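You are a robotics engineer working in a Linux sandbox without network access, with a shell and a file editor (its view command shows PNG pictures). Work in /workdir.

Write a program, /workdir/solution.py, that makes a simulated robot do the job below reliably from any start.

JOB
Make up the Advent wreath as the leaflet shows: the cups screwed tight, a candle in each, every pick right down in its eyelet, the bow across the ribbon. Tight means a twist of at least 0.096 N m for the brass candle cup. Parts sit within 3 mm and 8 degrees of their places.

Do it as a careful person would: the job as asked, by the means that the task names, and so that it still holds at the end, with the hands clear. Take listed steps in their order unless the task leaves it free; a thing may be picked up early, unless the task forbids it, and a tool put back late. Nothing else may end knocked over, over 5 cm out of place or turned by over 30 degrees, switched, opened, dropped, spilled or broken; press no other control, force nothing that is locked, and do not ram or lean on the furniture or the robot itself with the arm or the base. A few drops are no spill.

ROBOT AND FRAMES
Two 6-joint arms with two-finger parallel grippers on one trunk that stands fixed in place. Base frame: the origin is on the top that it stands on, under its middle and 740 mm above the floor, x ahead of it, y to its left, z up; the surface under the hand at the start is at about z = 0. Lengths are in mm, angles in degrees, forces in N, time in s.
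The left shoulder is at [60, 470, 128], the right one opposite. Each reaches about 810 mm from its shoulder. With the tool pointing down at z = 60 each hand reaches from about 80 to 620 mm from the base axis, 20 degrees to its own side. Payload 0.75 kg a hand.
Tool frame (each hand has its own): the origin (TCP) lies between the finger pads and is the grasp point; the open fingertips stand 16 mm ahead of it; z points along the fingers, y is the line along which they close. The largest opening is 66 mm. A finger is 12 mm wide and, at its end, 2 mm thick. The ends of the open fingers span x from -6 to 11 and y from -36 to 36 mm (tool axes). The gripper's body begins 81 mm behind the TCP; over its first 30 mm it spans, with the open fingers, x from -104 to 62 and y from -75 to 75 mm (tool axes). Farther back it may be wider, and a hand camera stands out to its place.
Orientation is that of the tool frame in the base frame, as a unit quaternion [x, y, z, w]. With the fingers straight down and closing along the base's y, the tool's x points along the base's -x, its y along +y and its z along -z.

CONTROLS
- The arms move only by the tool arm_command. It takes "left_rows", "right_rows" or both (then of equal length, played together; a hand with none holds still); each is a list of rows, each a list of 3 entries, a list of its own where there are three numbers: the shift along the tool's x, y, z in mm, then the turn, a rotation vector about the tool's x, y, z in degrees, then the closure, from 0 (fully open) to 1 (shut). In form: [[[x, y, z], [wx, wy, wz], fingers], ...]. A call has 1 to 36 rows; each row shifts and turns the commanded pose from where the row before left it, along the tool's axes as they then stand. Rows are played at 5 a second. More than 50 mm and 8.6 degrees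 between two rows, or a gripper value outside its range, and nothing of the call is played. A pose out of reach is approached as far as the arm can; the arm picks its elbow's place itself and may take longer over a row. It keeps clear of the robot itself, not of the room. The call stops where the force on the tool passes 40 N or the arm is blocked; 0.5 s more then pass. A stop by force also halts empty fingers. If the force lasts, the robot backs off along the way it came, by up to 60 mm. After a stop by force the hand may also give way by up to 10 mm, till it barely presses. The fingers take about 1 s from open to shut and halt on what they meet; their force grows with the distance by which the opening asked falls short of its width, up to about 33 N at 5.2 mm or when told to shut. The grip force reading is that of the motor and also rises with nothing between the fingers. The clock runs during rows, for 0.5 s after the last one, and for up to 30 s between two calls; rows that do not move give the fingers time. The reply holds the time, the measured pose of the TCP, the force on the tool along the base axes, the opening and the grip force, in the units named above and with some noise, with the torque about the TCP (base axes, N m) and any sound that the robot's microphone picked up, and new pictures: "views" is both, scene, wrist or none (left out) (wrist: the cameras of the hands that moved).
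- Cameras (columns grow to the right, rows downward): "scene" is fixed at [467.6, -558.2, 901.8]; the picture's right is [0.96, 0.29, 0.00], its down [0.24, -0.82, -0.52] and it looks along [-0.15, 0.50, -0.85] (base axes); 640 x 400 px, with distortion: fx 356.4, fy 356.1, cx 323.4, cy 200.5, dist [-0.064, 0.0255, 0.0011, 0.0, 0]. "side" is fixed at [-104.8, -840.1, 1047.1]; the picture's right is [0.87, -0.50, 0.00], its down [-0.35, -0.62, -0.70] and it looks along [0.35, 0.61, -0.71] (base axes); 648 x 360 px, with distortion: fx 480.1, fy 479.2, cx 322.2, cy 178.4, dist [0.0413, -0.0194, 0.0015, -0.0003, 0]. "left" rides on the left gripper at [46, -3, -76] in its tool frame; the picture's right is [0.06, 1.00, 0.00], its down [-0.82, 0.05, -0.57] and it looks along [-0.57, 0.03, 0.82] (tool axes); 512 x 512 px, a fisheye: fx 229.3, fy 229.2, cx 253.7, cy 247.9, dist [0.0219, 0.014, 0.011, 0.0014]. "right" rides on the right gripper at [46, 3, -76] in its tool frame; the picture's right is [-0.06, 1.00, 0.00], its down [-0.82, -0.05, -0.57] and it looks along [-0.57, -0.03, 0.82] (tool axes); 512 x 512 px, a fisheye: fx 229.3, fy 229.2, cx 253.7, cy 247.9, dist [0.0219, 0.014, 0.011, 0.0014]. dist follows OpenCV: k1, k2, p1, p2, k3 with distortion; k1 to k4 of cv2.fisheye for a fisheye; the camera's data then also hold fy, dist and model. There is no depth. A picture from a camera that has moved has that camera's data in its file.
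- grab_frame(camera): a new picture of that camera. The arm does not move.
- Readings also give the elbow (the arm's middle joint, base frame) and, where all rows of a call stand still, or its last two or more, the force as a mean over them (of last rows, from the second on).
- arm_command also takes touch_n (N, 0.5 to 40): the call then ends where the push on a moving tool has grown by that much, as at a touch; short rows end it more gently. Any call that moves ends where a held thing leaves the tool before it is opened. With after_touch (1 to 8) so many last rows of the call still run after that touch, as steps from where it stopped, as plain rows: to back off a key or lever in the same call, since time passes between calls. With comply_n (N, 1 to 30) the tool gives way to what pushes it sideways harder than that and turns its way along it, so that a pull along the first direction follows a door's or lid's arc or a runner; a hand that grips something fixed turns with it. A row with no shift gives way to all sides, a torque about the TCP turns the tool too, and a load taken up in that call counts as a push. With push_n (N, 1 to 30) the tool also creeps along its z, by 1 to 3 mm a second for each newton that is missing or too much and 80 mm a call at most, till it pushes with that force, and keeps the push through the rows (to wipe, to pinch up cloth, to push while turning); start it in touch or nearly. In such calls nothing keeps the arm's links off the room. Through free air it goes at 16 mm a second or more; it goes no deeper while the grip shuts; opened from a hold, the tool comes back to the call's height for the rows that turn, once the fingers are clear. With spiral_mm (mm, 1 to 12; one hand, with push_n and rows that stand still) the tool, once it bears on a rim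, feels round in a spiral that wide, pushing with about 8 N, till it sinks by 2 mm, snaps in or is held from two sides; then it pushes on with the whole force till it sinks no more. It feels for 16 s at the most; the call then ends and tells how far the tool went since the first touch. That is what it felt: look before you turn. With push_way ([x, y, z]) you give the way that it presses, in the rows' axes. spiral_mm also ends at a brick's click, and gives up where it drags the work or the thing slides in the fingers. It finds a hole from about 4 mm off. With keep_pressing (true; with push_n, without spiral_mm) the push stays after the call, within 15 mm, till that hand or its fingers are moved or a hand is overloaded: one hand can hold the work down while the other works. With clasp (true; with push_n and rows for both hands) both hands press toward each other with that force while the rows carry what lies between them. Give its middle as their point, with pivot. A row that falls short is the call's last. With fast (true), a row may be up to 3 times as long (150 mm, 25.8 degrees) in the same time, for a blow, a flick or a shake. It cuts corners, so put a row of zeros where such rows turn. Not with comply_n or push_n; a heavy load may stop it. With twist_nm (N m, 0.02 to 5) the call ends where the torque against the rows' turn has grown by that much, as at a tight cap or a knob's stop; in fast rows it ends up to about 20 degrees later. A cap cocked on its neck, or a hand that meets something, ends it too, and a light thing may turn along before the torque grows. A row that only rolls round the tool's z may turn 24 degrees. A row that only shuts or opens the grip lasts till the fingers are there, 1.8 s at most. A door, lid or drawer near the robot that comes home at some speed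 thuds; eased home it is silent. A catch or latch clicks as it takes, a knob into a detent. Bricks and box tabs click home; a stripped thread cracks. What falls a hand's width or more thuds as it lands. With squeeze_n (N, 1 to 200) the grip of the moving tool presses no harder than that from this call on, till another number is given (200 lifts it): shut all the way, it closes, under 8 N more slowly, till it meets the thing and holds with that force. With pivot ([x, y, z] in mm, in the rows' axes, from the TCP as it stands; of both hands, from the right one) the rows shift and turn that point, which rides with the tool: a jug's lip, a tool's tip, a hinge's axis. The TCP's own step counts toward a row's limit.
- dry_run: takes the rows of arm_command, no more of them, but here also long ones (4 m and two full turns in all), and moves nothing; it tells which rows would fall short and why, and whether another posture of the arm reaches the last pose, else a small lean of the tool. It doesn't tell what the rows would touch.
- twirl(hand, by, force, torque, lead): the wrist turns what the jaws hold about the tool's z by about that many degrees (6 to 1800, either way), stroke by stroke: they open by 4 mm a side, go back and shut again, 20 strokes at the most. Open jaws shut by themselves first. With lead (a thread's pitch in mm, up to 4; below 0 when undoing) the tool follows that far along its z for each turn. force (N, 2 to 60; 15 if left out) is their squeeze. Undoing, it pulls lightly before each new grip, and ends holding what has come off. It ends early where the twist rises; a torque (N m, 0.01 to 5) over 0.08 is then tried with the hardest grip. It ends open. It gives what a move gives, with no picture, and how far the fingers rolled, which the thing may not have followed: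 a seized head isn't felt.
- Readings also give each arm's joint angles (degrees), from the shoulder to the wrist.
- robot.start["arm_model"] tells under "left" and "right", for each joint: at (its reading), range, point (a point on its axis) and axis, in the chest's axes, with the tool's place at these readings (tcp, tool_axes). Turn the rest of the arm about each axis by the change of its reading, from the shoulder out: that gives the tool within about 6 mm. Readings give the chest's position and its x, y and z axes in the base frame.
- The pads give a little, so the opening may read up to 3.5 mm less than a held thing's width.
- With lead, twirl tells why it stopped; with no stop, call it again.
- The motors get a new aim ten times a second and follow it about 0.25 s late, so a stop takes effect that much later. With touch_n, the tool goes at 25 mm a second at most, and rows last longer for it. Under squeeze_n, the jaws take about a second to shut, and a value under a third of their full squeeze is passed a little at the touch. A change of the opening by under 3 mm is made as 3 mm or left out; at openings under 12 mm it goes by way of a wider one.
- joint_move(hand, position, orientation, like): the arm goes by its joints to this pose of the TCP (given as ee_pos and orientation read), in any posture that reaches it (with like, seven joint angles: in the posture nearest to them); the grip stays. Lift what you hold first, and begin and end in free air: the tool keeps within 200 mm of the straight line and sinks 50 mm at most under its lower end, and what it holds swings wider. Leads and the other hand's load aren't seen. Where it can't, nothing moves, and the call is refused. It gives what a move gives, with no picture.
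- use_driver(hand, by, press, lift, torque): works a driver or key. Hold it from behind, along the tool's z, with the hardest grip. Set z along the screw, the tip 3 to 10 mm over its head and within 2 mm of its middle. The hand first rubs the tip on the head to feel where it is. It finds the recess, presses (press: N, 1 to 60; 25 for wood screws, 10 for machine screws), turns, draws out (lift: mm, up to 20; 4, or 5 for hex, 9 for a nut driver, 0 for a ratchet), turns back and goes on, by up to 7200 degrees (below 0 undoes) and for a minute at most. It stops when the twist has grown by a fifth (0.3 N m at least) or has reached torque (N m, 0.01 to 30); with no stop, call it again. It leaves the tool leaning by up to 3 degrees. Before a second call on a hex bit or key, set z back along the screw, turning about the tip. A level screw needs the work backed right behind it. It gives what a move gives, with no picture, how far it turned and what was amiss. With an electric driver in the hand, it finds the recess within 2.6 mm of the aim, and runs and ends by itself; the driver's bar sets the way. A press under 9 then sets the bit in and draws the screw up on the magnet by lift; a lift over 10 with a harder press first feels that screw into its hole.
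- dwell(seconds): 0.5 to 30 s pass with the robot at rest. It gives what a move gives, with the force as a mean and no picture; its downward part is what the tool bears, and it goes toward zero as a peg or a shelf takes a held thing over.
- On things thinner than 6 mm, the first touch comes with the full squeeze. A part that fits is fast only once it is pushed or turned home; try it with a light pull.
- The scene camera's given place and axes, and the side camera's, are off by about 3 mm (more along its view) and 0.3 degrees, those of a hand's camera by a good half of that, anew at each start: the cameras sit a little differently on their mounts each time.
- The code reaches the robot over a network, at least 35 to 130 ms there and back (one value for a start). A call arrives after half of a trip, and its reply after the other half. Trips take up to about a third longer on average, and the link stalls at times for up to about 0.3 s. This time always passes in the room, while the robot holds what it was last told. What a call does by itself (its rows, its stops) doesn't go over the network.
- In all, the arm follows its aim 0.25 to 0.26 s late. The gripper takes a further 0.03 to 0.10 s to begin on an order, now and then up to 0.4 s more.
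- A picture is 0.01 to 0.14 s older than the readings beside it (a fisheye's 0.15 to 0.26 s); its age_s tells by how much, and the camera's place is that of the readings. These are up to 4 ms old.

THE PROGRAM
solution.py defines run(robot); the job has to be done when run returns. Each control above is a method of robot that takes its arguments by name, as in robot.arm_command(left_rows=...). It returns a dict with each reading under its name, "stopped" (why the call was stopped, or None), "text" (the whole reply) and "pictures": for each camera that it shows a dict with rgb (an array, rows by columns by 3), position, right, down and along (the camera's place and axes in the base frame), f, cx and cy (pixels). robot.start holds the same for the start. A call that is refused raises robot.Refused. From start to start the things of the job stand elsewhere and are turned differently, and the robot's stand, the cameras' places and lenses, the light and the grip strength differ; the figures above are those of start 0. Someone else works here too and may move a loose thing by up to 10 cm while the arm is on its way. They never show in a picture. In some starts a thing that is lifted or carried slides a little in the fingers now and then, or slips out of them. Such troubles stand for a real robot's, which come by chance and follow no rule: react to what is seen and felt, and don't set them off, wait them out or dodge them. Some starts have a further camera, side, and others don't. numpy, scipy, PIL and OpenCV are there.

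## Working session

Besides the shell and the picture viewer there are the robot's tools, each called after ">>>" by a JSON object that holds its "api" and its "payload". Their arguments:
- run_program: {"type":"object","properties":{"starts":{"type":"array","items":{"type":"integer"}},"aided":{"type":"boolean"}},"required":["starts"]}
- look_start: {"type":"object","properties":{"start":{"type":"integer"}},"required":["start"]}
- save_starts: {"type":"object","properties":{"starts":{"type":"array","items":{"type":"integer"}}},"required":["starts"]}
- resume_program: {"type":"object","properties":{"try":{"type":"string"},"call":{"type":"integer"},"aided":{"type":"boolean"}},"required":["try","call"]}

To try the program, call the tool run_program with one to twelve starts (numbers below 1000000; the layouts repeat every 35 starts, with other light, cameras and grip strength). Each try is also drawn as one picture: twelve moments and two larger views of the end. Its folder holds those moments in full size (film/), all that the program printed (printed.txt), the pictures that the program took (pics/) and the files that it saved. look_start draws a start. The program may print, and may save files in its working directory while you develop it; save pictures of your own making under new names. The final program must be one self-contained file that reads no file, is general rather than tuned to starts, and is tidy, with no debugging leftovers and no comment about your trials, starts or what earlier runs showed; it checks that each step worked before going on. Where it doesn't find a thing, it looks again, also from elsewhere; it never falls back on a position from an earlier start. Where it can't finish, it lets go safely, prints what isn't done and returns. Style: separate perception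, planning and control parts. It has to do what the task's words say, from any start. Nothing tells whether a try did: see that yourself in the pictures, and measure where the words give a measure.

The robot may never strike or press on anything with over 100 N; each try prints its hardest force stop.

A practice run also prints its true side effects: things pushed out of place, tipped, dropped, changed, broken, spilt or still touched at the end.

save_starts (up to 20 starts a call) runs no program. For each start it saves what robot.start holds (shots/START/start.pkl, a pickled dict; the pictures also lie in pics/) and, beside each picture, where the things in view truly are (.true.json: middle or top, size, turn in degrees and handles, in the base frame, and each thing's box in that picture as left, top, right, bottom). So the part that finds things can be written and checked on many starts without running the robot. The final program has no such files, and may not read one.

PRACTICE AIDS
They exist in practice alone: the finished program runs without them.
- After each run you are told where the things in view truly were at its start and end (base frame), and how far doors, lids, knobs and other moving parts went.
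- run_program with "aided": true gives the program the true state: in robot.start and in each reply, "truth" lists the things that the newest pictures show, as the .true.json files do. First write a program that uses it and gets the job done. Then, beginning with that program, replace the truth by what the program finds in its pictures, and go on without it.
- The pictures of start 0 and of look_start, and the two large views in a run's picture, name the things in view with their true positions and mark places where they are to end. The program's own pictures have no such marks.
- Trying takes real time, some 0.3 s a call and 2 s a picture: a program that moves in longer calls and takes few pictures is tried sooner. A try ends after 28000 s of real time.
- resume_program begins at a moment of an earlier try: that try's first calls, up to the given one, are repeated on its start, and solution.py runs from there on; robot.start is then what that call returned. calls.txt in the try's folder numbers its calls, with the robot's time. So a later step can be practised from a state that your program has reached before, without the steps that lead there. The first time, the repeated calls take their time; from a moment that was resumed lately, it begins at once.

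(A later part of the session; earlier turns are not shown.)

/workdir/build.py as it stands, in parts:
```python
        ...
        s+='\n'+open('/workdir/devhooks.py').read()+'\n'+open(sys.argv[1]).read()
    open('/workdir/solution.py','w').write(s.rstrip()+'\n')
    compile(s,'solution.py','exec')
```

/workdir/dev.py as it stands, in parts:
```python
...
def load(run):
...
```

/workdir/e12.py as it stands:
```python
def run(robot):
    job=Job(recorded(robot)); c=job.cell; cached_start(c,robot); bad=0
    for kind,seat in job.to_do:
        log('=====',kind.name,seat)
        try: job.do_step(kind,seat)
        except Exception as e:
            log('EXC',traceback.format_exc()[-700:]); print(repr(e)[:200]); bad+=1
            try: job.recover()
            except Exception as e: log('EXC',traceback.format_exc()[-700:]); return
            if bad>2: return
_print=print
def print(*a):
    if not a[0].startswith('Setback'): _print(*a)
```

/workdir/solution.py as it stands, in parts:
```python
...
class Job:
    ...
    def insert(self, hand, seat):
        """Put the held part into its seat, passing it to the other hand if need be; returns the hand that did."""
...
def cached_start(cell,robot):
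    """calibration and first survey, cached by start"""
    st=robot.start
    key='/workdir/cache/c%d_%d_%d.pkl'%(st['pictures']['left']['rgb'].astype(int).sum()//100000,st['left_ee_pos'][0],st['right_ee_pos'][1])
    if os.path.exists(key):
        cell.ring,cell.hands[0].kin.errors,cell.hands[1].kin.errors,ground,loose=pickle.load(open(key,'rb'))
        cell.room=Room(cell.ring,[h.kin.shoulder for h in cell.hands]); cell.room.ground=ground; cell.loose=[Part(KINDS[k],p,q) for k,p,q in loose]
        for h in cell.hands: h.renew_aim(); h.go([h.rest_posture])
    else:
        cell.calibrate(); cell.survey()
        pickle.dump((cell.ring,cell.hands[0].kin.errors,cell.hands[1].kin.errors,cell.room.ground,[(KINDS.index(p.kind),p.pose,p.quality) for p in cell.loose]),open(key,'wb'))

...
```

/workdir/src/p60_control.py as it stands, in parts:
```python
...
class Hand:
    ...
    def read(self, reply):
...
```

```bash
cd /workdir && cat src/p80_job.py
```

```text
# ======================================================================================
# The job
# ======================================================================================

SQUEEZE = 25  # N
TIGHT = 0.15  # N m beyond the twist of a cup that turns freely
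THREAD_LENGTH = 4.0
THREAD_PITCH = 1.0


class Job:
    """The steps of the leaflet."""

    def __init__(self, robot):
        self.cell = Cell(robot)
        self.to_do = [(kind, seat) for kind, seats in STEPS.items() for seat in seats]

    # ---- getting a part into a hand ----

    def take(self, hand, part, grasp, doubt):
        """Close in on a part whose place is known within that doubt, and grip it."""
        cell, kind = self.cell, part.kind
        hand.grip(grasp.opening)
        cell.travel(hand, hand.posture(backed(part.pose @ grasp.tool, 45)))
        view = cell.view(hand)
        seen = measure(kind, [view], part.pose, np.r_[np.full(3, doubt), np.full(3, 0.4 * doubt * DEG)], floor_of(part))
        show(view, seen, 'hover')  # dev
        if seen.quality < 0.4:
            raise Trouble(f"the {kind.name} is not where it was")
        ray = unit(part.middle - view.pose[:3, 3])
        pose = shifted(seen.pose, 2 / doubt * 0.8 * ray * ((part.middle - seen.middle) @ ray))
        tool = pose @ grasp.tool
        hand.follow(hand.line(backed(tool, 27), 10))
        hand.follow(hand.line(backed(tool, 10), 6))
        hand.follow(hand.line(tool, 4))
        log('   at', difference(tool, hand.pose)[:3])  # dev
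        pose = inverse(hand.pose) @ pose
        self.close(hand, grasp, kind)
        hand.held = Part(kind, frame(pose[:3, 3] * (1, 0, 1), swing(pose[:3, 2], pose[:3, 2] * (1, 0, 1)) @ pose[:3, :3]))

    def close(self, hand, grasp, kind):
        width = hand.grip(0, rows=3, squeeze_n=SQUEEZE)
        state(hand, 'closed')  # dev
        if not max(grasp.width - 6, 1.5) < width < grasp.width + 4:
            raise Trouble(f"the {kind.name} is not between the fingers")

    def pick_up(self, kind, seat):
        """Find a part and lift it; returns the hand that holds it."""
        cell = self.cell
        part = cell.find(kind)
        options = [(*cell.planner(hand, part).best_grasp(part, cell.rim(kind, seat), cell.facing()), hand) for hand in cell.hands]
        _, grasp, hand = min(options, key=lambda option: option[0])
        if grasp is None:
            raise Trouble(f"neither hand can get at the {kind.name}")
        log('grasp', hand.name, 'cost %.1f' % _, grasp.family[0], grasp.family[1] / DEG)  # dev
        cell.park(cell.other(hand))
        self.take(hand, part, grasp, 2)
        cell.loose.remove(part)
        hand.shift(22 * UP, 4, free=False)
        hand.shift(18 * UP)
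        return hand

    def look_at_load(self, hand, tool, roughly=False):
        """Measure how the part lies in the fingers, somewhere near that tool pose; returns the view."""
        self.cell.travel(hand, self.cell.planner(hand).plain_background(tool))
        view = self.cell.view(hand)
        held, plain = measure_held(view, hand.held)
        log('   held moved', difference(hand.held.pose, held.pose) / np.r_[1, 1, 1, DEG, DEG, DEG], 'tip', held.tip, 'op', hand.opening)  # dev
        show(view.of_load(held.kind), held, 'held')  # dev
        if held.quality < 0.35 or not (plain or roughly):
            raise Trouble(f"the {held.kind.name} is not seen clearly in the hand")
        hand.held = held
        view.hide(hand.load)
        return view

    def hand_over(self, giver, seat):
        """Pass the held part to the other hand; returns that hand."""
        cell, taker, kind = self.cell, self.cell.other(giver), giver.held.kind
        self.look_at_load(giver, giver.pose, roughly=True)
        grasp, posture = cell.planner(taker).taking_over(cell.planner(giver), cell.rim(kind, seat), cell.facing())
        if grasp is None:
            raise Trouble(f"the {kind.name} cannot be passed on as it is held")
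        log('handover to', taker.name, grasp.family[0], grasp.family[1] / DEG, giver.kin.forward(posture)[:3, 3], posture / DEG)  # dev
        cell.travel(giver, posture)
        self.take(taker, giver.load, grasp, 5)
        giver.let_go(giver.opening + 14)
        giver.shift(-45 * giver.pose[:3, 2])
        cell.park(giver)
        return taker

    # ---- putting it in its seat ----

    def seating(self, hand, seat):
        """The tool's pose with the held part's tip at the seat's rim; None if the hand cannot get it there."""
        cell, kind = self.cell, hand.held.kind
        _, pose = cell.planner(hand, seat).seating(hand.held, cell.rim(kind, seat), cell.facing())
        return None if pose is None else pose @ inverse(hand.held.pose)

    def sight(self, hand, seat, tool, view):
        """Look past the load at the seat; returns its rim."""
        cell, kind = self.cell, hand.held.kind
        radius, below = {CUP: (18, 6), CANDLE: (24, 12)}.get(kind, (11, 0))
        expected = cell.rim(kind, seat)
        for _ in range(2):
            rim = cell.rim(kind, seat)
            lookouts = cell.planner(hand).lookouts(shifted(tool, rim - expected), view, rim - below * UP + radius * SPOKES)
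            for posture in list(itertools.islice(lookouts, 3)):
                cell.travel(hand, posture)
                view = cell.view(hand)
                rim = cell.sight_seat(view, kind, seat)
                if rim is not None:
                    show(view, hand.load, 'above', rim)  # dev
                    return rim
            cell.locate_ring(hand)
        raise Trouble(f"the seat for the {kind.name} is not to be seen")

    def feel_in(self, hand, tool, touches):
        """Touch down gently round that tool pose till the tip enters the seat; returns whether it has."""
        kind, tip = hand.held.kind, hand.held.tip
        rim, opening, misses = place(tool, tip), hand.opening, []
        ray = rim - (tool @ hand.kin.mount())[:3, 3]
        # A cup sinks only a little onto its stud, so the stud's top is felt first.
        for touch in range(-(kind is CUP), touches):
            offset = next_touch(misses, ray) if touch >= 0 else 5.5 * cross(UP, level(bearing(ray)))
            passed, height = hand.touch_down(shifted(tool, offset), tip, SEAT_DEPTH[kind] + 6)
            miss = np.r_[passed[:2], height] - rim
            log('   poke', touch, np.array([level(bearing(ray)), cross(UP, level(bearing(ray))), UP]) @ miss, 'end', (hand.load.tip - passed)[:2], hand.force, hand.opening)  # dev
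            view = self.cell.view(hand); show(view, hand.load, 'poke', rim); tr(self.cell, view, kind, rim)  # dev
            top = np.median([other[2] for other in misses] or [miss[2]])
            if miss[2] < (top - 1.7 if kind is CUP else -7):
                return True
            misses.append(miss)
            hand.shift(12 * UP, 4, free=False)
            if abs(hand.opening - opening) > 0.5 or miss[2] < top - 2.5:
                break
        return False

    def insert(self, hand, seat):
        """Put the held part into its seat, passing it to the other hand if need be; returns the hand that did."""
        cell, kind = self.cell, hand.held.kind
        touches = 3
        for _ in range(7):
            tool = self.seating(hand, seat)
            if tool is not None:
                view = self.look_at_load(hand, tool)
                tool = self.seating(hand, seat)
            if tool is None:
                hand = self.hand_over(hand, seat)
                continue
            facing = cell.facing()
            rim = self.sight(hand, seat, tool, view)
            rotation = turn(UP * (0 if kind.round else cell.facing() - facing)) @ tool[:3, :3]
            if self.feel_in(hand, frame(rim - rotation @ hand.held.tip, rotation), touches):
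                break
            touches += 4
        else:
            raise Trouble(f"the {kind.name} does not go into its seat")
        for force in () if kind is CUP else (2, 4, 5):
            hand.press(force)
            log('   press', force, hand.load.tip - rim, hand.force, hand.opening)  # dev
        view = self.cell.view(hand); show(view, hand.load, 'pushed', rim); tr(self.cell, view, kind, rim)  # dev
        hand.let_go(hand.opening + 16)
        hand.shift(-45 * hand.pose[:3, 2])
        return hand

    def mount(self, kind, seat):
        cell = self.cell
        hand = self.insert(self.pick_up(kind, seat), seat)
        cell.mounted.append((kind, seat))
        if not cell.is_seated(hand, kind, seat, THREAD_LENGTH * (kind is CUP)):
            cell.mounted.pop()
            raise Trouble(f"the {kind.name} does not sit right")

    # ---- screwing a cup down ----

    def stroke(self, hand, cup, span, twists):
        """Turn the gripped cup by up to that angle, noting the twists; returns whether it has come tight."""
        start = hand.pose
        axis = cup.middle + start[:3, 1] * (start[:3, 1] @ (start[:3, 3] - cup.middle))
        poses = [frame(axis, turn(-UP * angle)) @ shifted(start, -axis) for angle in np.arange(0, span + DEG, 5 * DEG)]
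        aims = hand.aims(hand.through(poses), push=2)
        hand.command(aims[:1] * 2)
        done, rises = 1, [0.0, 0.0]
        trace = []  # dev
        while done < len(aims) and min(rises[-2:]) < TIGHT:
            count = 1 if rises[-1] > TIGHT / 3 else 4
            hand.command(aims[done:done + count])
            done += count
            rises.append(hand.twist - min(np.median(twists), 0.08))
            twists.append(hand.twist)
            trace.append('%d:%.2f' % (5 * done - 5, hand.twist))  # dev
        log('   twist', *trace[-7:], hand.force, hand.opening)  # dev
        return min(rises[-2:]) >= TIGHT

    def screw_down(self, seat):
        cell = self.cell
        plans = [(*cell.planner(hand, seat).strokes(cell.seated(CUP, seat)), hand) for hand in cell.hands]
        _, grasps, hand = max(plans, key=lambda plan: plan[0])
        if grasps is None:
            raise Trouble("neither hand can turn the cup")
        log('screw', hand.name, 'lean', round(grasps[0].family[1] / DEG), 'span', 10 * len(grasps) - 10)  # dev
        cell.park(cell.other(hand))
        hand.grip(SCREW_OPENING)
        cell.travel(hand, hand.posture(backed(cell.seated(CUP, seat).pose @ grasps[0].tool, 28)))
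        twists, rise = [0.05], THREAD_LENGTH
        for _ in range(int(6 * 36 / (len(grasps) - 1))):
            view = cell.view(hand)
            cup = cell.sight_cup(view, seat, rise)
            tr(cell, view, CUP, cell.rim(CUP, seat))  # dev
            if cup is None:
                cell.mounted.remove((CUP, seat))
                raise Trouble("the cup has come off its stud")
            for lift, step in ((7, 6), (0, 3)):
                hand.follow(hand.line(shifted(cup.pose @ grasps[0].tool, lift * UP), step))
            log('   at', difference(cup.pose @ grasps[0].tool, hand.pose)[:3])  # dev
            self.close(hand, grasps[0], CUP)
            tight = self.stroke(hand, cup, 10 * (len(grasps) - 1) * DEG, twists)
            hand.let_go(SCREW_OPENING)
            if tight:
                hand.shift(-25 * hand.pose[:3, 2])
                view = cell.view(hand); cell.sight_cup(view, seat, 0); tr(cell, view, CUP, cell.rim(CUP, seat))  # dev
                return
            rise = max(rise - THREAD_PITCH * (len(grasps) - 1) / 36, 0.5)
            hand.follow(hand.through([shifted(cup.pose @ grasp.tool, min(5 * k, 14) * UP) for k, grasp in enumerate(grasps[::-1])]))
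        raise Trouble("the cup does not come tight")

    # ---- the whole ----

    def put_down(self, hand):
        """Leave whatever the hand holds on a free spot, and open."""
        hand.renew_aim()
        if hand.held and hand.grip(0, rows=4) > 1.5:
            tool = self.cell.planner(hand).free_spot()
            self.cell.travel(hand, hand.posture(shifted(tool, 30 * UP)))
            hand.touch_down(tool, np.zeros(3), 15)
            self.cell.loose.append(hand.load)
        hand.let_go(hand.opening + 16)

    def recover(self):
        """Empty the hands and find the ring and the parts anew."""
        for hand in sorted(self.cell.hands, key=lambda hand: bool(hand.held)):
            self.put_down(hand)
            self.cell.park(hand)
            hand.grip(Hand.OPEN)
        self.cell.locate_ring(self.cell.hands[0])
        self.cell.survey()

    def do_step(self, kind, seat):
        for attempt in range(3):
            try:
                if attempt:
                    self.recover()
                if (kind, seat) not in self.cell.mounted:
                    self.mount(kind, seat)
                if kind is CUP:
                    self.screw_down(seat)
                return
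            except Trouble as trouble:
                print(f"Setback: {trouble}.")
                log('TROUBLE', trouble)  # dev
        raise Trouble(f"the {kind.name} could not be fitted")
```

```bash
cd /workdir && python - <<'E'
s=open('e12.py').read()
s=s.replace("def print(*a):\n    if not a[0].startswith('Setback'): _print(*a)","def print(*a,**k):\n    if k or not str(a[0]).startswith('Setback'): _print(*a,**k)")
open('e12.py','w').write(s)
E
python build.py e12.py && cat dev.py && wc sim.py && cat src/p70_cell.py
```

```text
import numpy as np, os, pickle, time, cv2
from scipy.spatial.transform import Rotation as Rot
np.set_printoptions(precision=2,suppress=True,linewidth=160)
DOWN=np.diag([-1.,1.,-1.])
def R_of(yaw=0,pitch=0,roll=0):
    return (Rot.from_euler('z',yaw,degrees=True)*Rot.from_euler('y',-pitch,degrees=True)).as_matrix()@DOWN@Rot.from_euler('z',roll,degrees=True).as_matrix()
class Rec:
    """records every call"""
    def __init__(s,robot):
        s._r=robot; s.start=robot.start; s.Refused=robot.Refused; s.n=0; s._save('start',{},robot.start); s.last=robot.start
    def _save(s,name,kw,d):
        e=dict(d)
        e['text']='\n'.join(l for l in d.get('text','').split('\n') if not l.startswith(('left','right','chest','time_s')))
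        if d.get('pictures'):
            e['pictures']={k:{**v,'rgb':cv2.imencode('.jpg',v['rgb'][...,::-1].copy(),[cv2.IMWRITE_JPEG_QUALITY,90,cv2.IMWRITE_JPEG_SAMPLING_FACTOR,cv2.IMWRITE_JPEG_SAMPLING_FACTOR_444])[1]} for k,v in d['pictures'].items()}
        with open('log.pkl','ab') as f: pickle.dump((s.n,name,kw,e),f)
    def __getattr__(s,name):
        def f(**kw):
            d=getattr(s._r,name)(**kw); s.n+=1; s._save(name,kw,d)
            if 'left_ee_pos' in d: s.last=d
            s.truth=d.get('truth')
            return d
        return f
class Lazy(dict):
    def __getitem__(s,k):
        v=dict.__getitem__(s,k)
        if k!='rgb': return v
        im=cv2.imdecode(v,1); return im[...,::-1].copy() if v.ravel()[0]==255 else im
def load(run):
    import glob
    p=sorted(glob.glob(f'/workdir/runs/{run}*/log.pkl'),key=len)[0]; out=[]
    with open(p,'rb') as f:
        while True:
            try: n,name,kw,e=pickle.load(f)
            except EOFError: break
            for k,v in list((e.get('pictures') or {}).items()): e['pictures'][k]=Lazy(v)
            out.append((n,name,kw,e))
    return out
class Arm:
    def __init__(s,robot,h): s.r=robot; s.h=h; s.g=0
    def pose(s):
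        d=s.r.last; return np.array(d[s.h+'_ee_pos'],float),Rot.from_quat(d[s.h+'_orientation']).as_matrix()
    def rows(s,rows,**kw):
        return s.r.arm_command(**{s.h+'_rows':rows},**kw)
    def show(s,tag=''):
        d=s.r.last; h=s.h
        print(s.r.n,tag,h,d['time_s'],d[h+'_ee_pos'],'F',d[h+'_force'],'T',d[h+'_ft_torque'],'op',d[h+'_opening'],d[h+'_grasp_force'],d['stopped'])
    def rel(s,dp,g=None,n=1,hold=1,**kw):
        if g is not None: s.g=g
        p0,R0=s.pose()
        return s.rows([[list(R0.T@np.array(dp,float)/n),[0,0,0],s.g]]*n+[[[0,0,0],[0,0,0],s.g]]*hold,**kw)
    def move(s,p,R,g=None,step=25,hold=1,quiet=False,**kw):
        if g is not None: s.g=g
        g=s.g
        p0,R0=s.pose(); p=np.array(p,float)
        rv=Rot.from_matrix(R0.T@R).as_rotvec(degrees=True)
        n=int(max(1,np.ceil(np.linalg.norm(p-p0)/step),np.ceil(np.linalg.norm(rv)/7)))
        rows=[]
        for i in range(n):
            Ri=R0@Rot.from_rotvec(rv*i/n,degrees=True).as_matrix()
            rows.append([list(Ri.T@(p-p0)/n),list(rv/n),g])
        rows+=[[[0,0,0],[0,0,0],g]]*hold
        d=s.rows(rows,**kw)
        p1,R1=s.pose()
        if not quiet: print(s.r.n,s.h,'err',(p1-p).round(1),Rot.from_matrix(R.T@R1).as_rotvec(degrees=True).round(1),d['stopped'],d[s.h+'_force'],d['time_s'])
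        return d
  71  333 4687 sim.py


class Cell:
    """The two hands and what their cameras have shown of the ring and the parts."""

    def __init__(self, robot):
        self.robot = robot
        self.hands = [Hand(robot, "left"), Hand(robot, "right")]
        self.balance = {hand.name: white_balance(robot.start["pictures"][hand.name]["rgb"]) for hand in self.hands}
        self.ring = self.room = None
        self.sightings = []
        self.surveys = 0
        self.loose = []
        self.mounted = []  # pairs of kind and seat

    def other(self, hand):
        return self.hands[hand is self.hands[0]]

    def nearest_hands(self, point):
        return sorted(self.hands, key=lambda hand: norm(point - hand.kin.shoulder))

    def view(self, hand, picture=None):
        picture = picture or hand.look()
        view = View(hand.kin, picture, hand.reading, hand.opening, self.balance[hand.name])
        if hand.held:
            view.hide(hand.load)
        keep(view)  # dev
        return view

    # ---- moving about ----

    def rim(self, kind, seat):
        return np.r_[seat_points(self.ring)[seat, :2], SEAT_RIM[kind]]

    def facing(self):
        """Bearing of the bow's long axis."""
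        return self.ring[2] + np.pi / 2

    def seated(self, kind, seat):
        """The part as it stands when it is right down in its seat."""
        return Part(kind, frame(self.rim(kind, seat) - UP * SEAT_DEPTH[kind] - kind.tip, turn(UP * self.facing())))

    def planner(self, hand, without=None):
        """A planner for the hand that keeps clear of all parts but a loose one or those on a seat."""
        parts = [part for part in self.loose if part is not without]
        self.room.furnish(self.ring, parts + [self.seated(kind, seat) for kind, seat in self.mounted if seat != without])
        return Planner(self.room, hand, self.other(hand))

    def travel(self, hand, posture):
        hand.go(self.planner(hand).route(posture))

    def park(self, hand):
        if np.abs(hand.q - hand.rest_posture).max() > 5 * DEG:
            self.travel(hand, hand.rest_posture)

    # ---- the ring ----

    def _sight_ring(self, view, turns):
        score, ring, scale = match_ring(view, self.ring, [], 54, turns, np.arange(0.85, 1.16, 0.03))
        found = measure_seats(view, ring, [], scale) if score > 1.8 else {}
        if len(found) < 3:
            return
        self.ring[2] = self.ring[2] if self.sightings else ring[2]
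        self.sightings.append((view, found))
        self.ring, _ = calibrate(self.sightings, self.ring)
        self.sightings[-1] = (view, measure_seats(view, self.ring, []) or found)

    def calibrate(self):
        """Find the ring, and the arms' errors from looks at it in several postures."""
        views = [self.view(hand, self.robot.start["pictures"][hand.name]) for hand in self.hands]
        self.ring = np.r_[find_ring_middle(views), 0.0]
        for hand, view in zip(self.hands, views):
            hand.renew_aim()
            self._sight_ring(view, (np.arange(-12, 13, 2) if self.sightings else np.arange(0, 360, 2)) * DEG)
        self.hands[0].go([self.hands[0].rest_posture])
        for hand in self.hands[::-1]:
            outward = level(bearing(self.ring[:2] - hand.kin.shoulder[:2]))
            far = norm(self.ring[:2] - hand.kin.shoulder[:2])
            for back, z, pitch, lean, roll in ((10, 170, 0, 0, 0), (50, 125, 0, 0, 70), (10, 120, 35, 0, 0),
                                               (50, 125, 0, 0, -70), (40, 130, 10, 25, 0), (40, 130, 10, -25, 0)):
                spot = hand.kin.shoulder + outward * min(far - back, 545 + 200 * np.sin(pitch * DEG))
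                rotation = turn(outward * lean * DEG) @ turn(cross(outward, UP) * pitch * DEG) @ axes(-UP, -outward)
                hand.go([hand.posture(frame((*spot[:2], z), rotation @ turn(UP * roll * DEG)))])
                self._sight_ring(self.view(hand), np.arange(-8, 9, 2) * DEG)
            hand.go([hand.rest_posture])
        self.ring, misfit = calibrate(self.sightings, self.ring)
        log('misfit', misfit, self.ring)  # dev
        self.room = Room(self.ring, [hand.kin.shoulder for hand in self.hands])

    def view_from(self, hand, tool):
        self.travel(hand, hand.posture(tool))
        return self.view(hand)

    def locate_ring(self, hand):
        """Find the ring anew, wherever it has got to."""
        self.park(self.other(hand))
        outward = level(bearing(self.ring[:2] - hand.kin.shoulder[:2]))
        for slope, distance in ((32, 290), (42, 340)):
            rotation = axes(outward * np.tan(slope * DEG) - UP, -outward)
            eye = np.r_[self.ring[:2], RING_Z] - distance * rotation[:, 2]
            view = self.view_from(hand, frame(eye - rotation @ hand.kin.mount()[:3, 3], rotation))
            middle = find_ring_middle([view])
            if middle is not None:
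                score, ring, _ = match_ring(view, np.r_[middle, self.ring[2]], self.mounted, 18, np.arange(-180, 180, 2) * DEG)
                log('locate ring', score, ring / (1, 1, DEG), 'was', self.ring / (1, 1, DEG))  # dev
                if score > 1.5:
                    self.ring = ring
                    return
        raise Trouble("the ring is not to be seen")

    def sight_seat(self, view, kind, seat):
        """The rim of a seat as this view shows it, or None."""
        if kind is CANDLE:
            cup = self.sight_cup(view, seat, 0.0)
            return cup and cup.tip + UP * (SEAT_RIM[CANDLE] - SEAT_RIM[CUP] + SEAT_DEPTH[CUP])
        _, ring, _ = match_ring(view, self.ring, self.mounted, 12, np.arange(-4, 5, 2) * DEG)
        for guess in (self.ring, ring):
            found = measure_seats(view, guess, self.mounted)
            if seat in found:
                self.ring, rise = fit_ring(view, found, guess)
                log('   seat', seat, list(found), view.on_plane(found[seat], RING_Z + rise), 'ring', self.ring / (1, 1, DEG))  # dev
                return view.on_plane(found[seat], RING_Z + rise) + UP * (SEAT_RIM[kind] - RING_Z)
        log('   seat not found', list(found))  # dev
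        return None

    def sight_cup(self, view, seat, rise):
        """The cup that stands that much above its seat as this view shows it, or None. The ring's place follows it."""
        guess = shifted(self.seated(CUP, seat).pose, rise * UP)
        cup = measure(CUP, [view], guess, np.r_[10, 10, 0.4, np.full(3, 0.3 * DEG)], RING_Z + rise + 5)
        show(view, cup, 'cup')  # dev
        if cup.quality < 0.55:
            return None
        found = {**measure_seats(view, self.ring, self.mounted), seat: view.project(np.r_[cup.middle[:2], RING_Z])}
        self.ring, _ = fit_ring(view, found, self.ring)
        return cup

    # ---- the parts ----

    def survey(self):
        """Look over the table, each time from somewhere else, and note the loose parts."""
        views = []
        for hand in self.hands:
            self.park(self.other(hand))
            side = np.sign(hand.kin.shoulder[1])
            for radius, angle in ((250, -15), (370, -15), (490, -15), (490, -45), (490, -70), (370, -62), (250, -62)):
                outward = level(side * (angle + 9 * (self.surveys % 3)) * DEG)
                spot = hand.kin.shoulder + outward * (radius - 25 * (self.surveys % 2))
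                views.append(self.view_from(hand, frame((*spot[:2], 215), axes(-UP, -outward))))
        self.surveys += 1
        self.room.map_ground(views)
        self.loose = []
        for colour in ("red", "gold", "brown"):
            for spot in coloured_spots(views, colour, Room.MIDDLE, 560):
                near = views_of(views, spot, 3)
                if len(near) > 1 and self._is_new(spot):
                    part = identify(near, spot, colour)
                    if part and self._is_new(part.middle):
                        self.loose.append(part)
        log('survey', *[f'{p.kind.name[:4]} {p.middle.round()} T{p.tilt / DEG:.0f} q{p.quality:.2f};' for p in self.loose])  # dev

    def _is_new(self, point):
        """Whether something seen there is neither a known part nor belongs to the ring or the room."""
        for part in self.loose + [self.seated(kind, seat) for kind, seat in self.mounted]:
            if np.linalg.norm(place(part.pose, part.kind.corners) - point, axis=1).min() < 17:
                return False
        on_ring = abs(norm(point[:2] - self.ring[:2]) - RING_RADIUS) < 34 and point[2] < RING_Z + 5
        return not on_ring and self.room.fixed[self.room.cells(point)] == 0

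    def look_round(self, point):
        """Views of a point from near by and from several sides."""
        hand = self.nearest_hands(point)[0]
        self.park(self.other(hand))
        hand.grip(Hand.OPEN)
        postures, views = self.planner(hand).viewpoints(point, 3), []
        while postures:
            postures.sort(key=lambda q: -norm(q - hand.q))
            self.travel(hand, postures.pop())
            views.append(self.view(hand))
        return views

    def examine(self, part):
        """Look closely at a loose part; returns what it turns out to be, or None."""
        views, colour = self.look_round(part.middle), part.kind.colour
        self.loose.remove(part)
        there = len(views) > 1 and coloured_spots(views, colour, part.middle, 28)
        found = there and (identify(views, part.middle, colour) or identify(views, there[0], colour))
        if not found or not self._is_new(found.middle):
            log('examine: nothing')  # dev
            return None
        standing = found.tilt < 3 * DEG
        found = measure(found.kind, views, found.pose, UPRIGHT if standing else ANY_WAY, floor_of(found))
        for view in views:  # dev
            show(view, found, 'examine')  # dev
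        tr(self, views[0], found.kind, found.middle)  # dev
        self.loose.append(found)
        return found

    def _surplus(self, kind):
        """How many more parts of that kind seem to be there than the wreath takes."""
        return sum(part.kind is kind for part in self.loose) + sum(other is kind for other, _ in self.mounted) - len(STEPS[kind])

    def find(self, kind):
        """A loose part of that kind, seen from near by."""
        for round_number in range(4):
            if round_number:
                self.survey()
            for part in sorted(self.loose, key=lambda part: (part.kind is not kind, norm(part.middle[:2] - self.ring[:2]))):
                mistaken = part.kind.colour == kind.colour and (self._surplus(part.kind) > 0 or round_number > 1)
                if part.kind is kind or mistaken and not (part.kind is CANDLE and part.tilt < 5 * DEG):
                    found = self.examine(part)
                    if found and found.kind is kind:
                        return found
                    if not found and not round_number and self._surplus(kind) < 0:
                        break
        raise Trouble(f"no {kind.name} is to be seen")

    def is_seated(self, hand, kind, seat, rise=0.0):
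        """Whether the part that the hand has just left stands in its seat. In doubt it is looked at from several sides."""
        due = shifted(self.seated(kind, seat).pose, rise * UP)
        for closely in (False, True):
            views = self.look_round(due[:3, 3]) if closely else [self.view(hand)]
            part = measure(kind, views, due, np.r_[4, 4, 4, np.full(3, 4 * DEG)], SEAT_RIM[kind] + 2)
            gap, ray = part.middle - due[:3, 3], unit(due[:3, 3] - views[0].pose[:3, 3])
            gap -= 0 if closely else 0.65 * ray * (gap @ ray)
            askew = 0 if kind.round else abs(wrap(2 * (bearing(part.pose[:3, 0]) - self.facing()))) / 2
            show(views[0], part, 'done')  # dev
            log('   seated?', part.middle - due[:3, 3], gap, 'askew %.0f' % (askew / DEG))  # dev
            tr(self, views[0], kind, due[:3, 3])  # dev
            if part.quality > 0.4 and norm(gap) < 3 + closely and part.tilt < 8 * DEG and askew < 6 * DEG:
                return True
        return False
```

```bash
cd /workdir && cat > smoke.py <<'E'
"""replay a logged run's replies into solution.py until it diverges/ends (checks for plain crashes)"""
import sys,os,shutil,traceback; sys.path.insert(0,'/workdir')
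import dev
L=dev.load(sys.argv[1]); N=int(sys.argv[2])
class Done(BaseException): pass
class R:
    start=L[0][3]
    class Refused(Exception): pass
    i=0
    def __getattr__(s,name):
        def f(**kw):
            while True:
                R.i+=1
                if R.i>=min(N,len(L)): raise Done()
                if L[R.i][1]==name and bool(kw.get('views'))==bool(L[R.i][2].get('views')): return L[R.i][3]
        return f
shutil.rmtree('/tmp/smoke',ignore_errors=True); os.makedirs('/tmp/smoke'); os.chdir('/tmp/smoke')
g={}; exec(compile(open('/workdir/solution.py').read().replace('/workdir/cache/c%d','/tmp/smoke/c%d' if len(sys.argv)>3 else '/workdir/cache/c%d'),'/workdir/solution.py','exec'),g)
try: g['run'](R())
except Done: print('replayed',R.i)
os.system('cut -c1-200 dev.txt | tail -8')
E
timeout 500 python smoke.py 020_start12 80
```

```text
replayed 80cut: dev.txt: No such file or directory
```

```bash
cd /workdir && ls /tmp/smoke; timeout 500 python smoke.py 020_start12 200; ls /tmp/smoke cache; head -c 600 runs/020_start12/dev.txt
```

```text
log.pkl
replayed 200
/tmp/smoke:
log.pkl

cache:
469_336_-142.pkl
577_312_-111.pkl
629_267_-135.pkl
630_336_-111.pkl
635_313_-137.pkl
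644_293_-92.pkl
647_333_-118.pkl
652_313_-108.pkl
656_356_-121.pkl
709_330_-219.pkl
797_295_-53.pkl
b619_307_-51.pkl
b633_344_-184.pkl
b638_306_-120.pkl
b656_356_-121.pkl
c633_344_-184.pkl
c656_356_-121.pkl
c745_341_-206.pkl
29 64 misfit 0.2770784258999524 [385.1 -69.6   3.1]
58 106 survey red  [ 449. -234.   50.] T0 q0.83; red  [ 356. -339.   52.] T0 q0.81; cand [476. 288.  65.] T0 q0.83; cand [ 273. -269.   39.] T95 q0.55; cand [473. 109.  66.] T0 q0.76; cand [475. 229.  66.] T0 q0.80; cand [474. 168.  71.] T0 q0.72; cup [183. 181.  16.] T0 q0.86; cup [376. 248.  30.] T0 q0.85; cup [247. 303.  27.] T0 q0.74; cup [354. 138.  26.] T0 q0.71; gold [ 357. -260.   50.] T0 q0.70; gold [ 468. -433.   47.] T0 q0.69; pine [ 472. -330.   50.] T0 q0.71; pine [ 384. -414.   51.] T0 q0.67;
58 106 ===== cup 2
67 144    examinecut: dev.txt: No such file or directory
```

```bash
cd /workdir && timeout 500 python smoke.py 020_start12 200 nocache; ls /tmp/smoke; rm -f cache/c*; cat src/p60_control.py
```

```text
  File "/workdir/solution.py", line 1478, in view
    picture = picture or hand.look()
                         ~~~~~~~~~^^
  File "/workdir/solution.py", line 1444, in look
    return self.reply["pictures"][self.name]
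           ~~~~~~~~~~~~~~~~~~~~~~^^^^^^^^^^^
KeyError: 'left'

KeyError('left')
replayed 200
c745_341_-206.pkl
dev.txt
fit
fits.pkl
log.pkl
views.pkl
# ======================================================================================
# Control
# ======================================================================================

class Trouble(Exception):
    """A step did not work."""


class Hand:
    """Moves one arm through true poses, making up for its encoder errors and its joints' friction.

    A joint only follows once its command leads by the width of a dead band. That width and the
    command's bias are tracked for each joint and are added to every row.
    """

    OPEN = 66.0
    STIFFNESS = np.array([43.0, 330.0, 300.0, 45.0, 45.0, 35.0])  # N m per radian
    DEAD_BAND = np.array([0.31, 0.26, 0.53, 0.13, 0.13, 0.3]) * DEG
    LEAST_STEP = np.array([0.05, 0.05, 0.06, 0.15, 0.1, 0.3]) * DEG
    DEAD_BAND_PER_LOAD = np.array([0, 0.07, 0, 0, 0, 0]) * DEG

    def __init__(self, robot, name):
        self.robot, self.name = robot, name
        self.kin = Kinematics(robot.start, name)
        self.closure = 0.0
        self.held = None
        side = np.sign(self.kin.shoulder[1])
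        self.rest_posture = self.kin.solve(frame((290, 380 * side, 230), axes(-UP, (-1, 0.4 * side, 0))))
        self.read(robot.start)
        self.lead = np.column_stack([np.zeros(6), self.DEAD_BAND])
        self.lead_spread = np.tile(np.diag([0.3 * DEG, 0.06 * DEG]) ** 2, (6, 1, 1))
        self.lose_aim()

    def read(self, reply):
        angles = np.radians(reply[self.name + "_joint angles"])[Kinematics.JOINTS]
        gap = np.array(reply[self.name + "_ee_pos"]) - self.kin.forward(angles)[:3, 3]
        angles[:3] += np.clip(np.linalg.lstsq(self.kin.jacobian(angles)[:3, :3], gap, rcond=0.05)[0], -0.05 * DEG, 0.05 * DEG)
        self.reading = angles
        self.torques = self.kin.weight_torques(angles)
        self.opening = reply[self.name + "_opening"]
        self.force = np.array(reply.get(self.name + "_mean force", reply[self.name + "_force"]))
        along = Rotation.from_quat(reply[self.name + "_orientation"]).apply(UP)
        self.twist = abs(float(along @ reply[self.name + "_ft_torque"]))
        self.reply = reply

    @property
    def q(self):
        return self.reading + self.kin.joint_errors(self.torques)

    @property
    def pose(self):
        return self.kin.forward(self.q)

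    @property
    def balls(self):
        return hand_balls(self.opening, self.held)

    @property
    def load(self):
        """The held part in the base frame."""
        return Part(self.held.kind, self.pose @ self.held.pose)

    def _rows(self, aims):
        """Rows that lead the commanded pose through these joint angles."""
        rows, last, before = [], self.kin.forward(self.aim), self.aim
        for aim in aims:
            whole = difference(last, self.kin.forward(aim))
            parts = int(max(norm(whole[:3]) / 46, norm(whole[3:]) / (8.2 * DEG))) + 1
            for k in range(1, parts + 1):
                angles = before + (aim - before) * k / parts
                pose = self.kin.forward(angles)
                step = inverse(last) @ pose
                rows.append((angles, [step[:3, 3].tolist(), (turn_vector(step[:3, :3]) / DEG).tolist(), self.closure]))
                last = pose
            before = aim
        return rows

    def command(self, aims, **options):
        """Play the aims."""
        rows = self._rows(aims)
        for first in range(0, len(rows), 36):
            batch = rows[first:first + 36]
            self.read(self.robot.arm_command(**{self.name + "_rows": [row for _, row in batch]}, **options))
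            self.aim = batch[-1][0]
            if self.reply["stopped"]:
                self.lose_aim()
                raise Trouble(f"the {self.name} arm stopped: {self.reply['stopped']}")

    def lose_aim(self):
        """Take up the command again from the readings, after a call that has changed it."""
        self.aim = self.reading - self.torques / self.STIFFNESS
        self.heading = np.zeros(6)
        self.lead[:, 0] = 0
        self.lead_spread[:, 0, :] = self.lead_spread[:, :, 0] = 0
        self.lead_spread[:, 0, 0] = (0.5 * DEG) ** 2

    def renew_aim(self):
        """In free air: set the command to a known pose where the hand is."""
        self.lose_aim()
        self._joint_move(self.aim)

    def _joint_move(self, aim):
        pose = self.kin.forward(aim)
        self.read(self.robot.joint_move(hand=self.name, position=pose[:3, 3].tolist(), like=np.insert(aim / DEG, 2, 0).tolist(),
                                        orientation=Rotation.from_matrix(pose[:3, :3]).as_quat().tolist()))
        self.aim = aim
        if self.reply["stopped"]:
            self.lose_aim()
            raise Trouble(f"the {self.name} arm stopped: {self.reply['stopped']}")

    def _lead(self, torques):
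        """How far the command must lead the joints, under their weight and in their present heading."""
        width = self.lead[:, 1] + self.DEAD_BAND_PER_LOAD * np.abs(torques)
        return self.lead[:, 0] - torques / self.STIFFNESS + self.heading * width

    def aims(self, path, push=0.0):
        """Commands that lead through a list of true joint angles, bearing down with the push in N."""
        aims, last = [], self.reading
        self.heading = np.sign(np.linalg.solve(self.kin.jacobian(last), (0, 0, -push, 0, 0, 0))) * (0, 1, 1, 0, 1, 0)
        for q in path:
            torques = self.kin.weight_torques(q)
            target = q - self.kin.joint_errors(torques)
            moving = np.abs(target - last) > self.LEAST_STEP
            self.heading, last = np.where(moving, np.sign(target - last), self.heading), np.where(moving, target, last)
            aims.append(last + self._lead(torques) + self._give(q, push))
        return aims

    def _give(self, q, push):
        """How far the joints give when the hand bears down with that force."""
        return -push * self.kin.jacobian(q)[2] / 1000 / self.STIFFNESS if push else 0

    def follow(self, path, free=True, rest=1):
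        """Go through a list of true joint angles. In free air the leads are measured."""
        start, aims = self.reading, self.aims(path)
        self.command(aims + aims[-1:] * rest)
        if free:
            self._learn(start)

    def shift(self, shift, step=8.0, free=True):
        self.follow(self.line(shifted(self.pose, shift), step), free)

    def go(self, postures):
        """Go from posture to posture, straight in joint space. Rows cannot lead through a straight wrist."""
        path, last = [], self.q
        for posture in postures:
            if last[4] * posture[4] < 0 or min(abs(last[4]), abs(posture[4])) < 10 * DEG:
                if path:
                    self.follow(path, free=False, rest=0)
                torques = self.kin.weight_torques(posture)
                self.heading, path = np.sign(posture - last), []
                self._joint_move(posture - self.kin.joint_errors(torques) + self._lead(torques))
            else:
                path += self.arc(last, posture)
            last = posture
        self.follow(path or [last], rest=2)

    def _learn(self, start):
        travel = min(norm(self.reading - start), 1.0)
        surprises = self.aim - self.reading - self._lead(self.torques)
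        for j, surprise in enumerate(surprises):
            spread = self.lead_spread[j]
            spread += np.diag([0.12 * DEG, 0.004 * DEG]) ** 2 + np.diag([0.15 * DEG, 0.02 * DEG]) ** 2 * travel
            h = np.array([1.0, self.heading[j]])
            if abs(self.reading[j] - start[j]) > 0.07 * DEG and self.heading[j] or surprise * self.heading[j] > 0:
                gain = spread @ h / (h @ spread @ h + (0.05 * DEG) ** 2)
                self.lead[j] += gain * surprise
                self.lead[j, 1] = np.clip(self.lead[j, 1], 0.5 * self.DEAD_BAND[j], 2 * self.DEAD_BAND[j])
                spread -= np.outer(gain, h @ spread)

    def posture(self, pose, near=None):
        q = self.kin.solve(pose, near)
        if q is None:
            raise Trouble(f"the {self.name} arm cannot reach that far")
        return q

    def through(self, poses):
        """Joint angles for tool poses that follow closely on the present one."""
        path = [self.q]
        for pose in poses:
            path.append(self.posture(pose, path[-1]))
        return path[1:]

    def line(self, goal, step=25.0):
        """Joint angles along a straight line to the goal."""
        start = self.pose
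        whole = difference(start, goal)
        count = int(max(norm(whole[:3]) / step, norm(whole[3:]) / (7 * DEG))) + 1
        return self.through([nudged(start, whole * k / count) for k in range(1, count + 1)])

    def arc(self, start, goal, step=35.0):
        """Joint angles along a straight line in joint space."""
        length = sum(norm(a[:3, 3] - b[:3, 3]) for a, b in itertools.pairwise(
            [self.kin.forward(start + (goal - start) * k / 4) for k in range(5)]))
        count = int(max(length / step, np.abs(goal - start).max() / (7 * DEG))) + 1
        return [start + (goal - start) * k / count for k in range(1, count + 1)]

    def touch_down(self, goal, point, beyond):
        """Lower a point of the tool frame through its place at the goal, till it meets something or is that far beyond.

        In these short shifts each joint keeps turning one way, so that its friction stays as it is.
        Returns where the point passed that place or ended above it, and its height at the end.
        """
        aim = place(goal, point)
        outward = level(bearing(aim - self.kin.shoulder))
        ways = np.array([outward, cross(UP, outward), UP])
        for start in ((0, 8, 24), (0, 3.5, 15)):
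            self.follow(self.line(shifted(goal, start @ ways), 4))
        gaps, lag = [ways @ (place(self.pose, point) - aim)], 0.0
        while gaps[-1][2] > -beyond and lag < np.clip(0.8 * gaps[-1][2], 2.8, 5.5):
            out, aside, height = gaps[-1]
            drop = 2.5 if abs(height) < 7 else 4.0
            mending = (np.clip(-0.7 * out, -0.3 * drop, 0.3 * drop), min(-0.7 * aside, 0)) if height > -1 else (0, 0)
            self.command([self.aim + np.linalg.solve(self.kin.jacobian(self.aim), np.r_[(*mending, -drop) @ ways, 0, 0, 0])])
            gaps.append(ways @ (place(self.pose, point) - aim))
            lag = (0.8 if height < 9 else 0.5) * lag * (len(gaps) > 3) + (gaps[-1][2] - height + drop) * (len(gaps) > 2)
        passed = min(gaps, key=lambda gap: abs(gap[2] - 1))
        log('     down', *gaps[2:])  # dev
        return aim + passed @ ways, aim[2] + gaps[-1][2]

    def press(self, force):
        """Bear down harder by that force, on what the hand has touched down on."""
        self.command([self.aim + self._give(self.q, force * k / 3) for k in (1, 2, 3, 3)])

    def look(self):
        """Stand still and return the hand camera's picture."""
        self.command([self.aim], views="wrist")
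        return self.reply["pictures"][self.name]

    def grip(self, opening, rows=1, **options):
        self.closure = float(np.clip(1 - opening / self.OPEN, 0, 1))
        self.command([self.aim] * rows, **options)
        return self.opening

    def let_go(self, opening):
        """Take the strain off the joints, then open."""
        self.follow([self.q], free=False)
        self.held = None
        self.grip(opening, rows=2)
```

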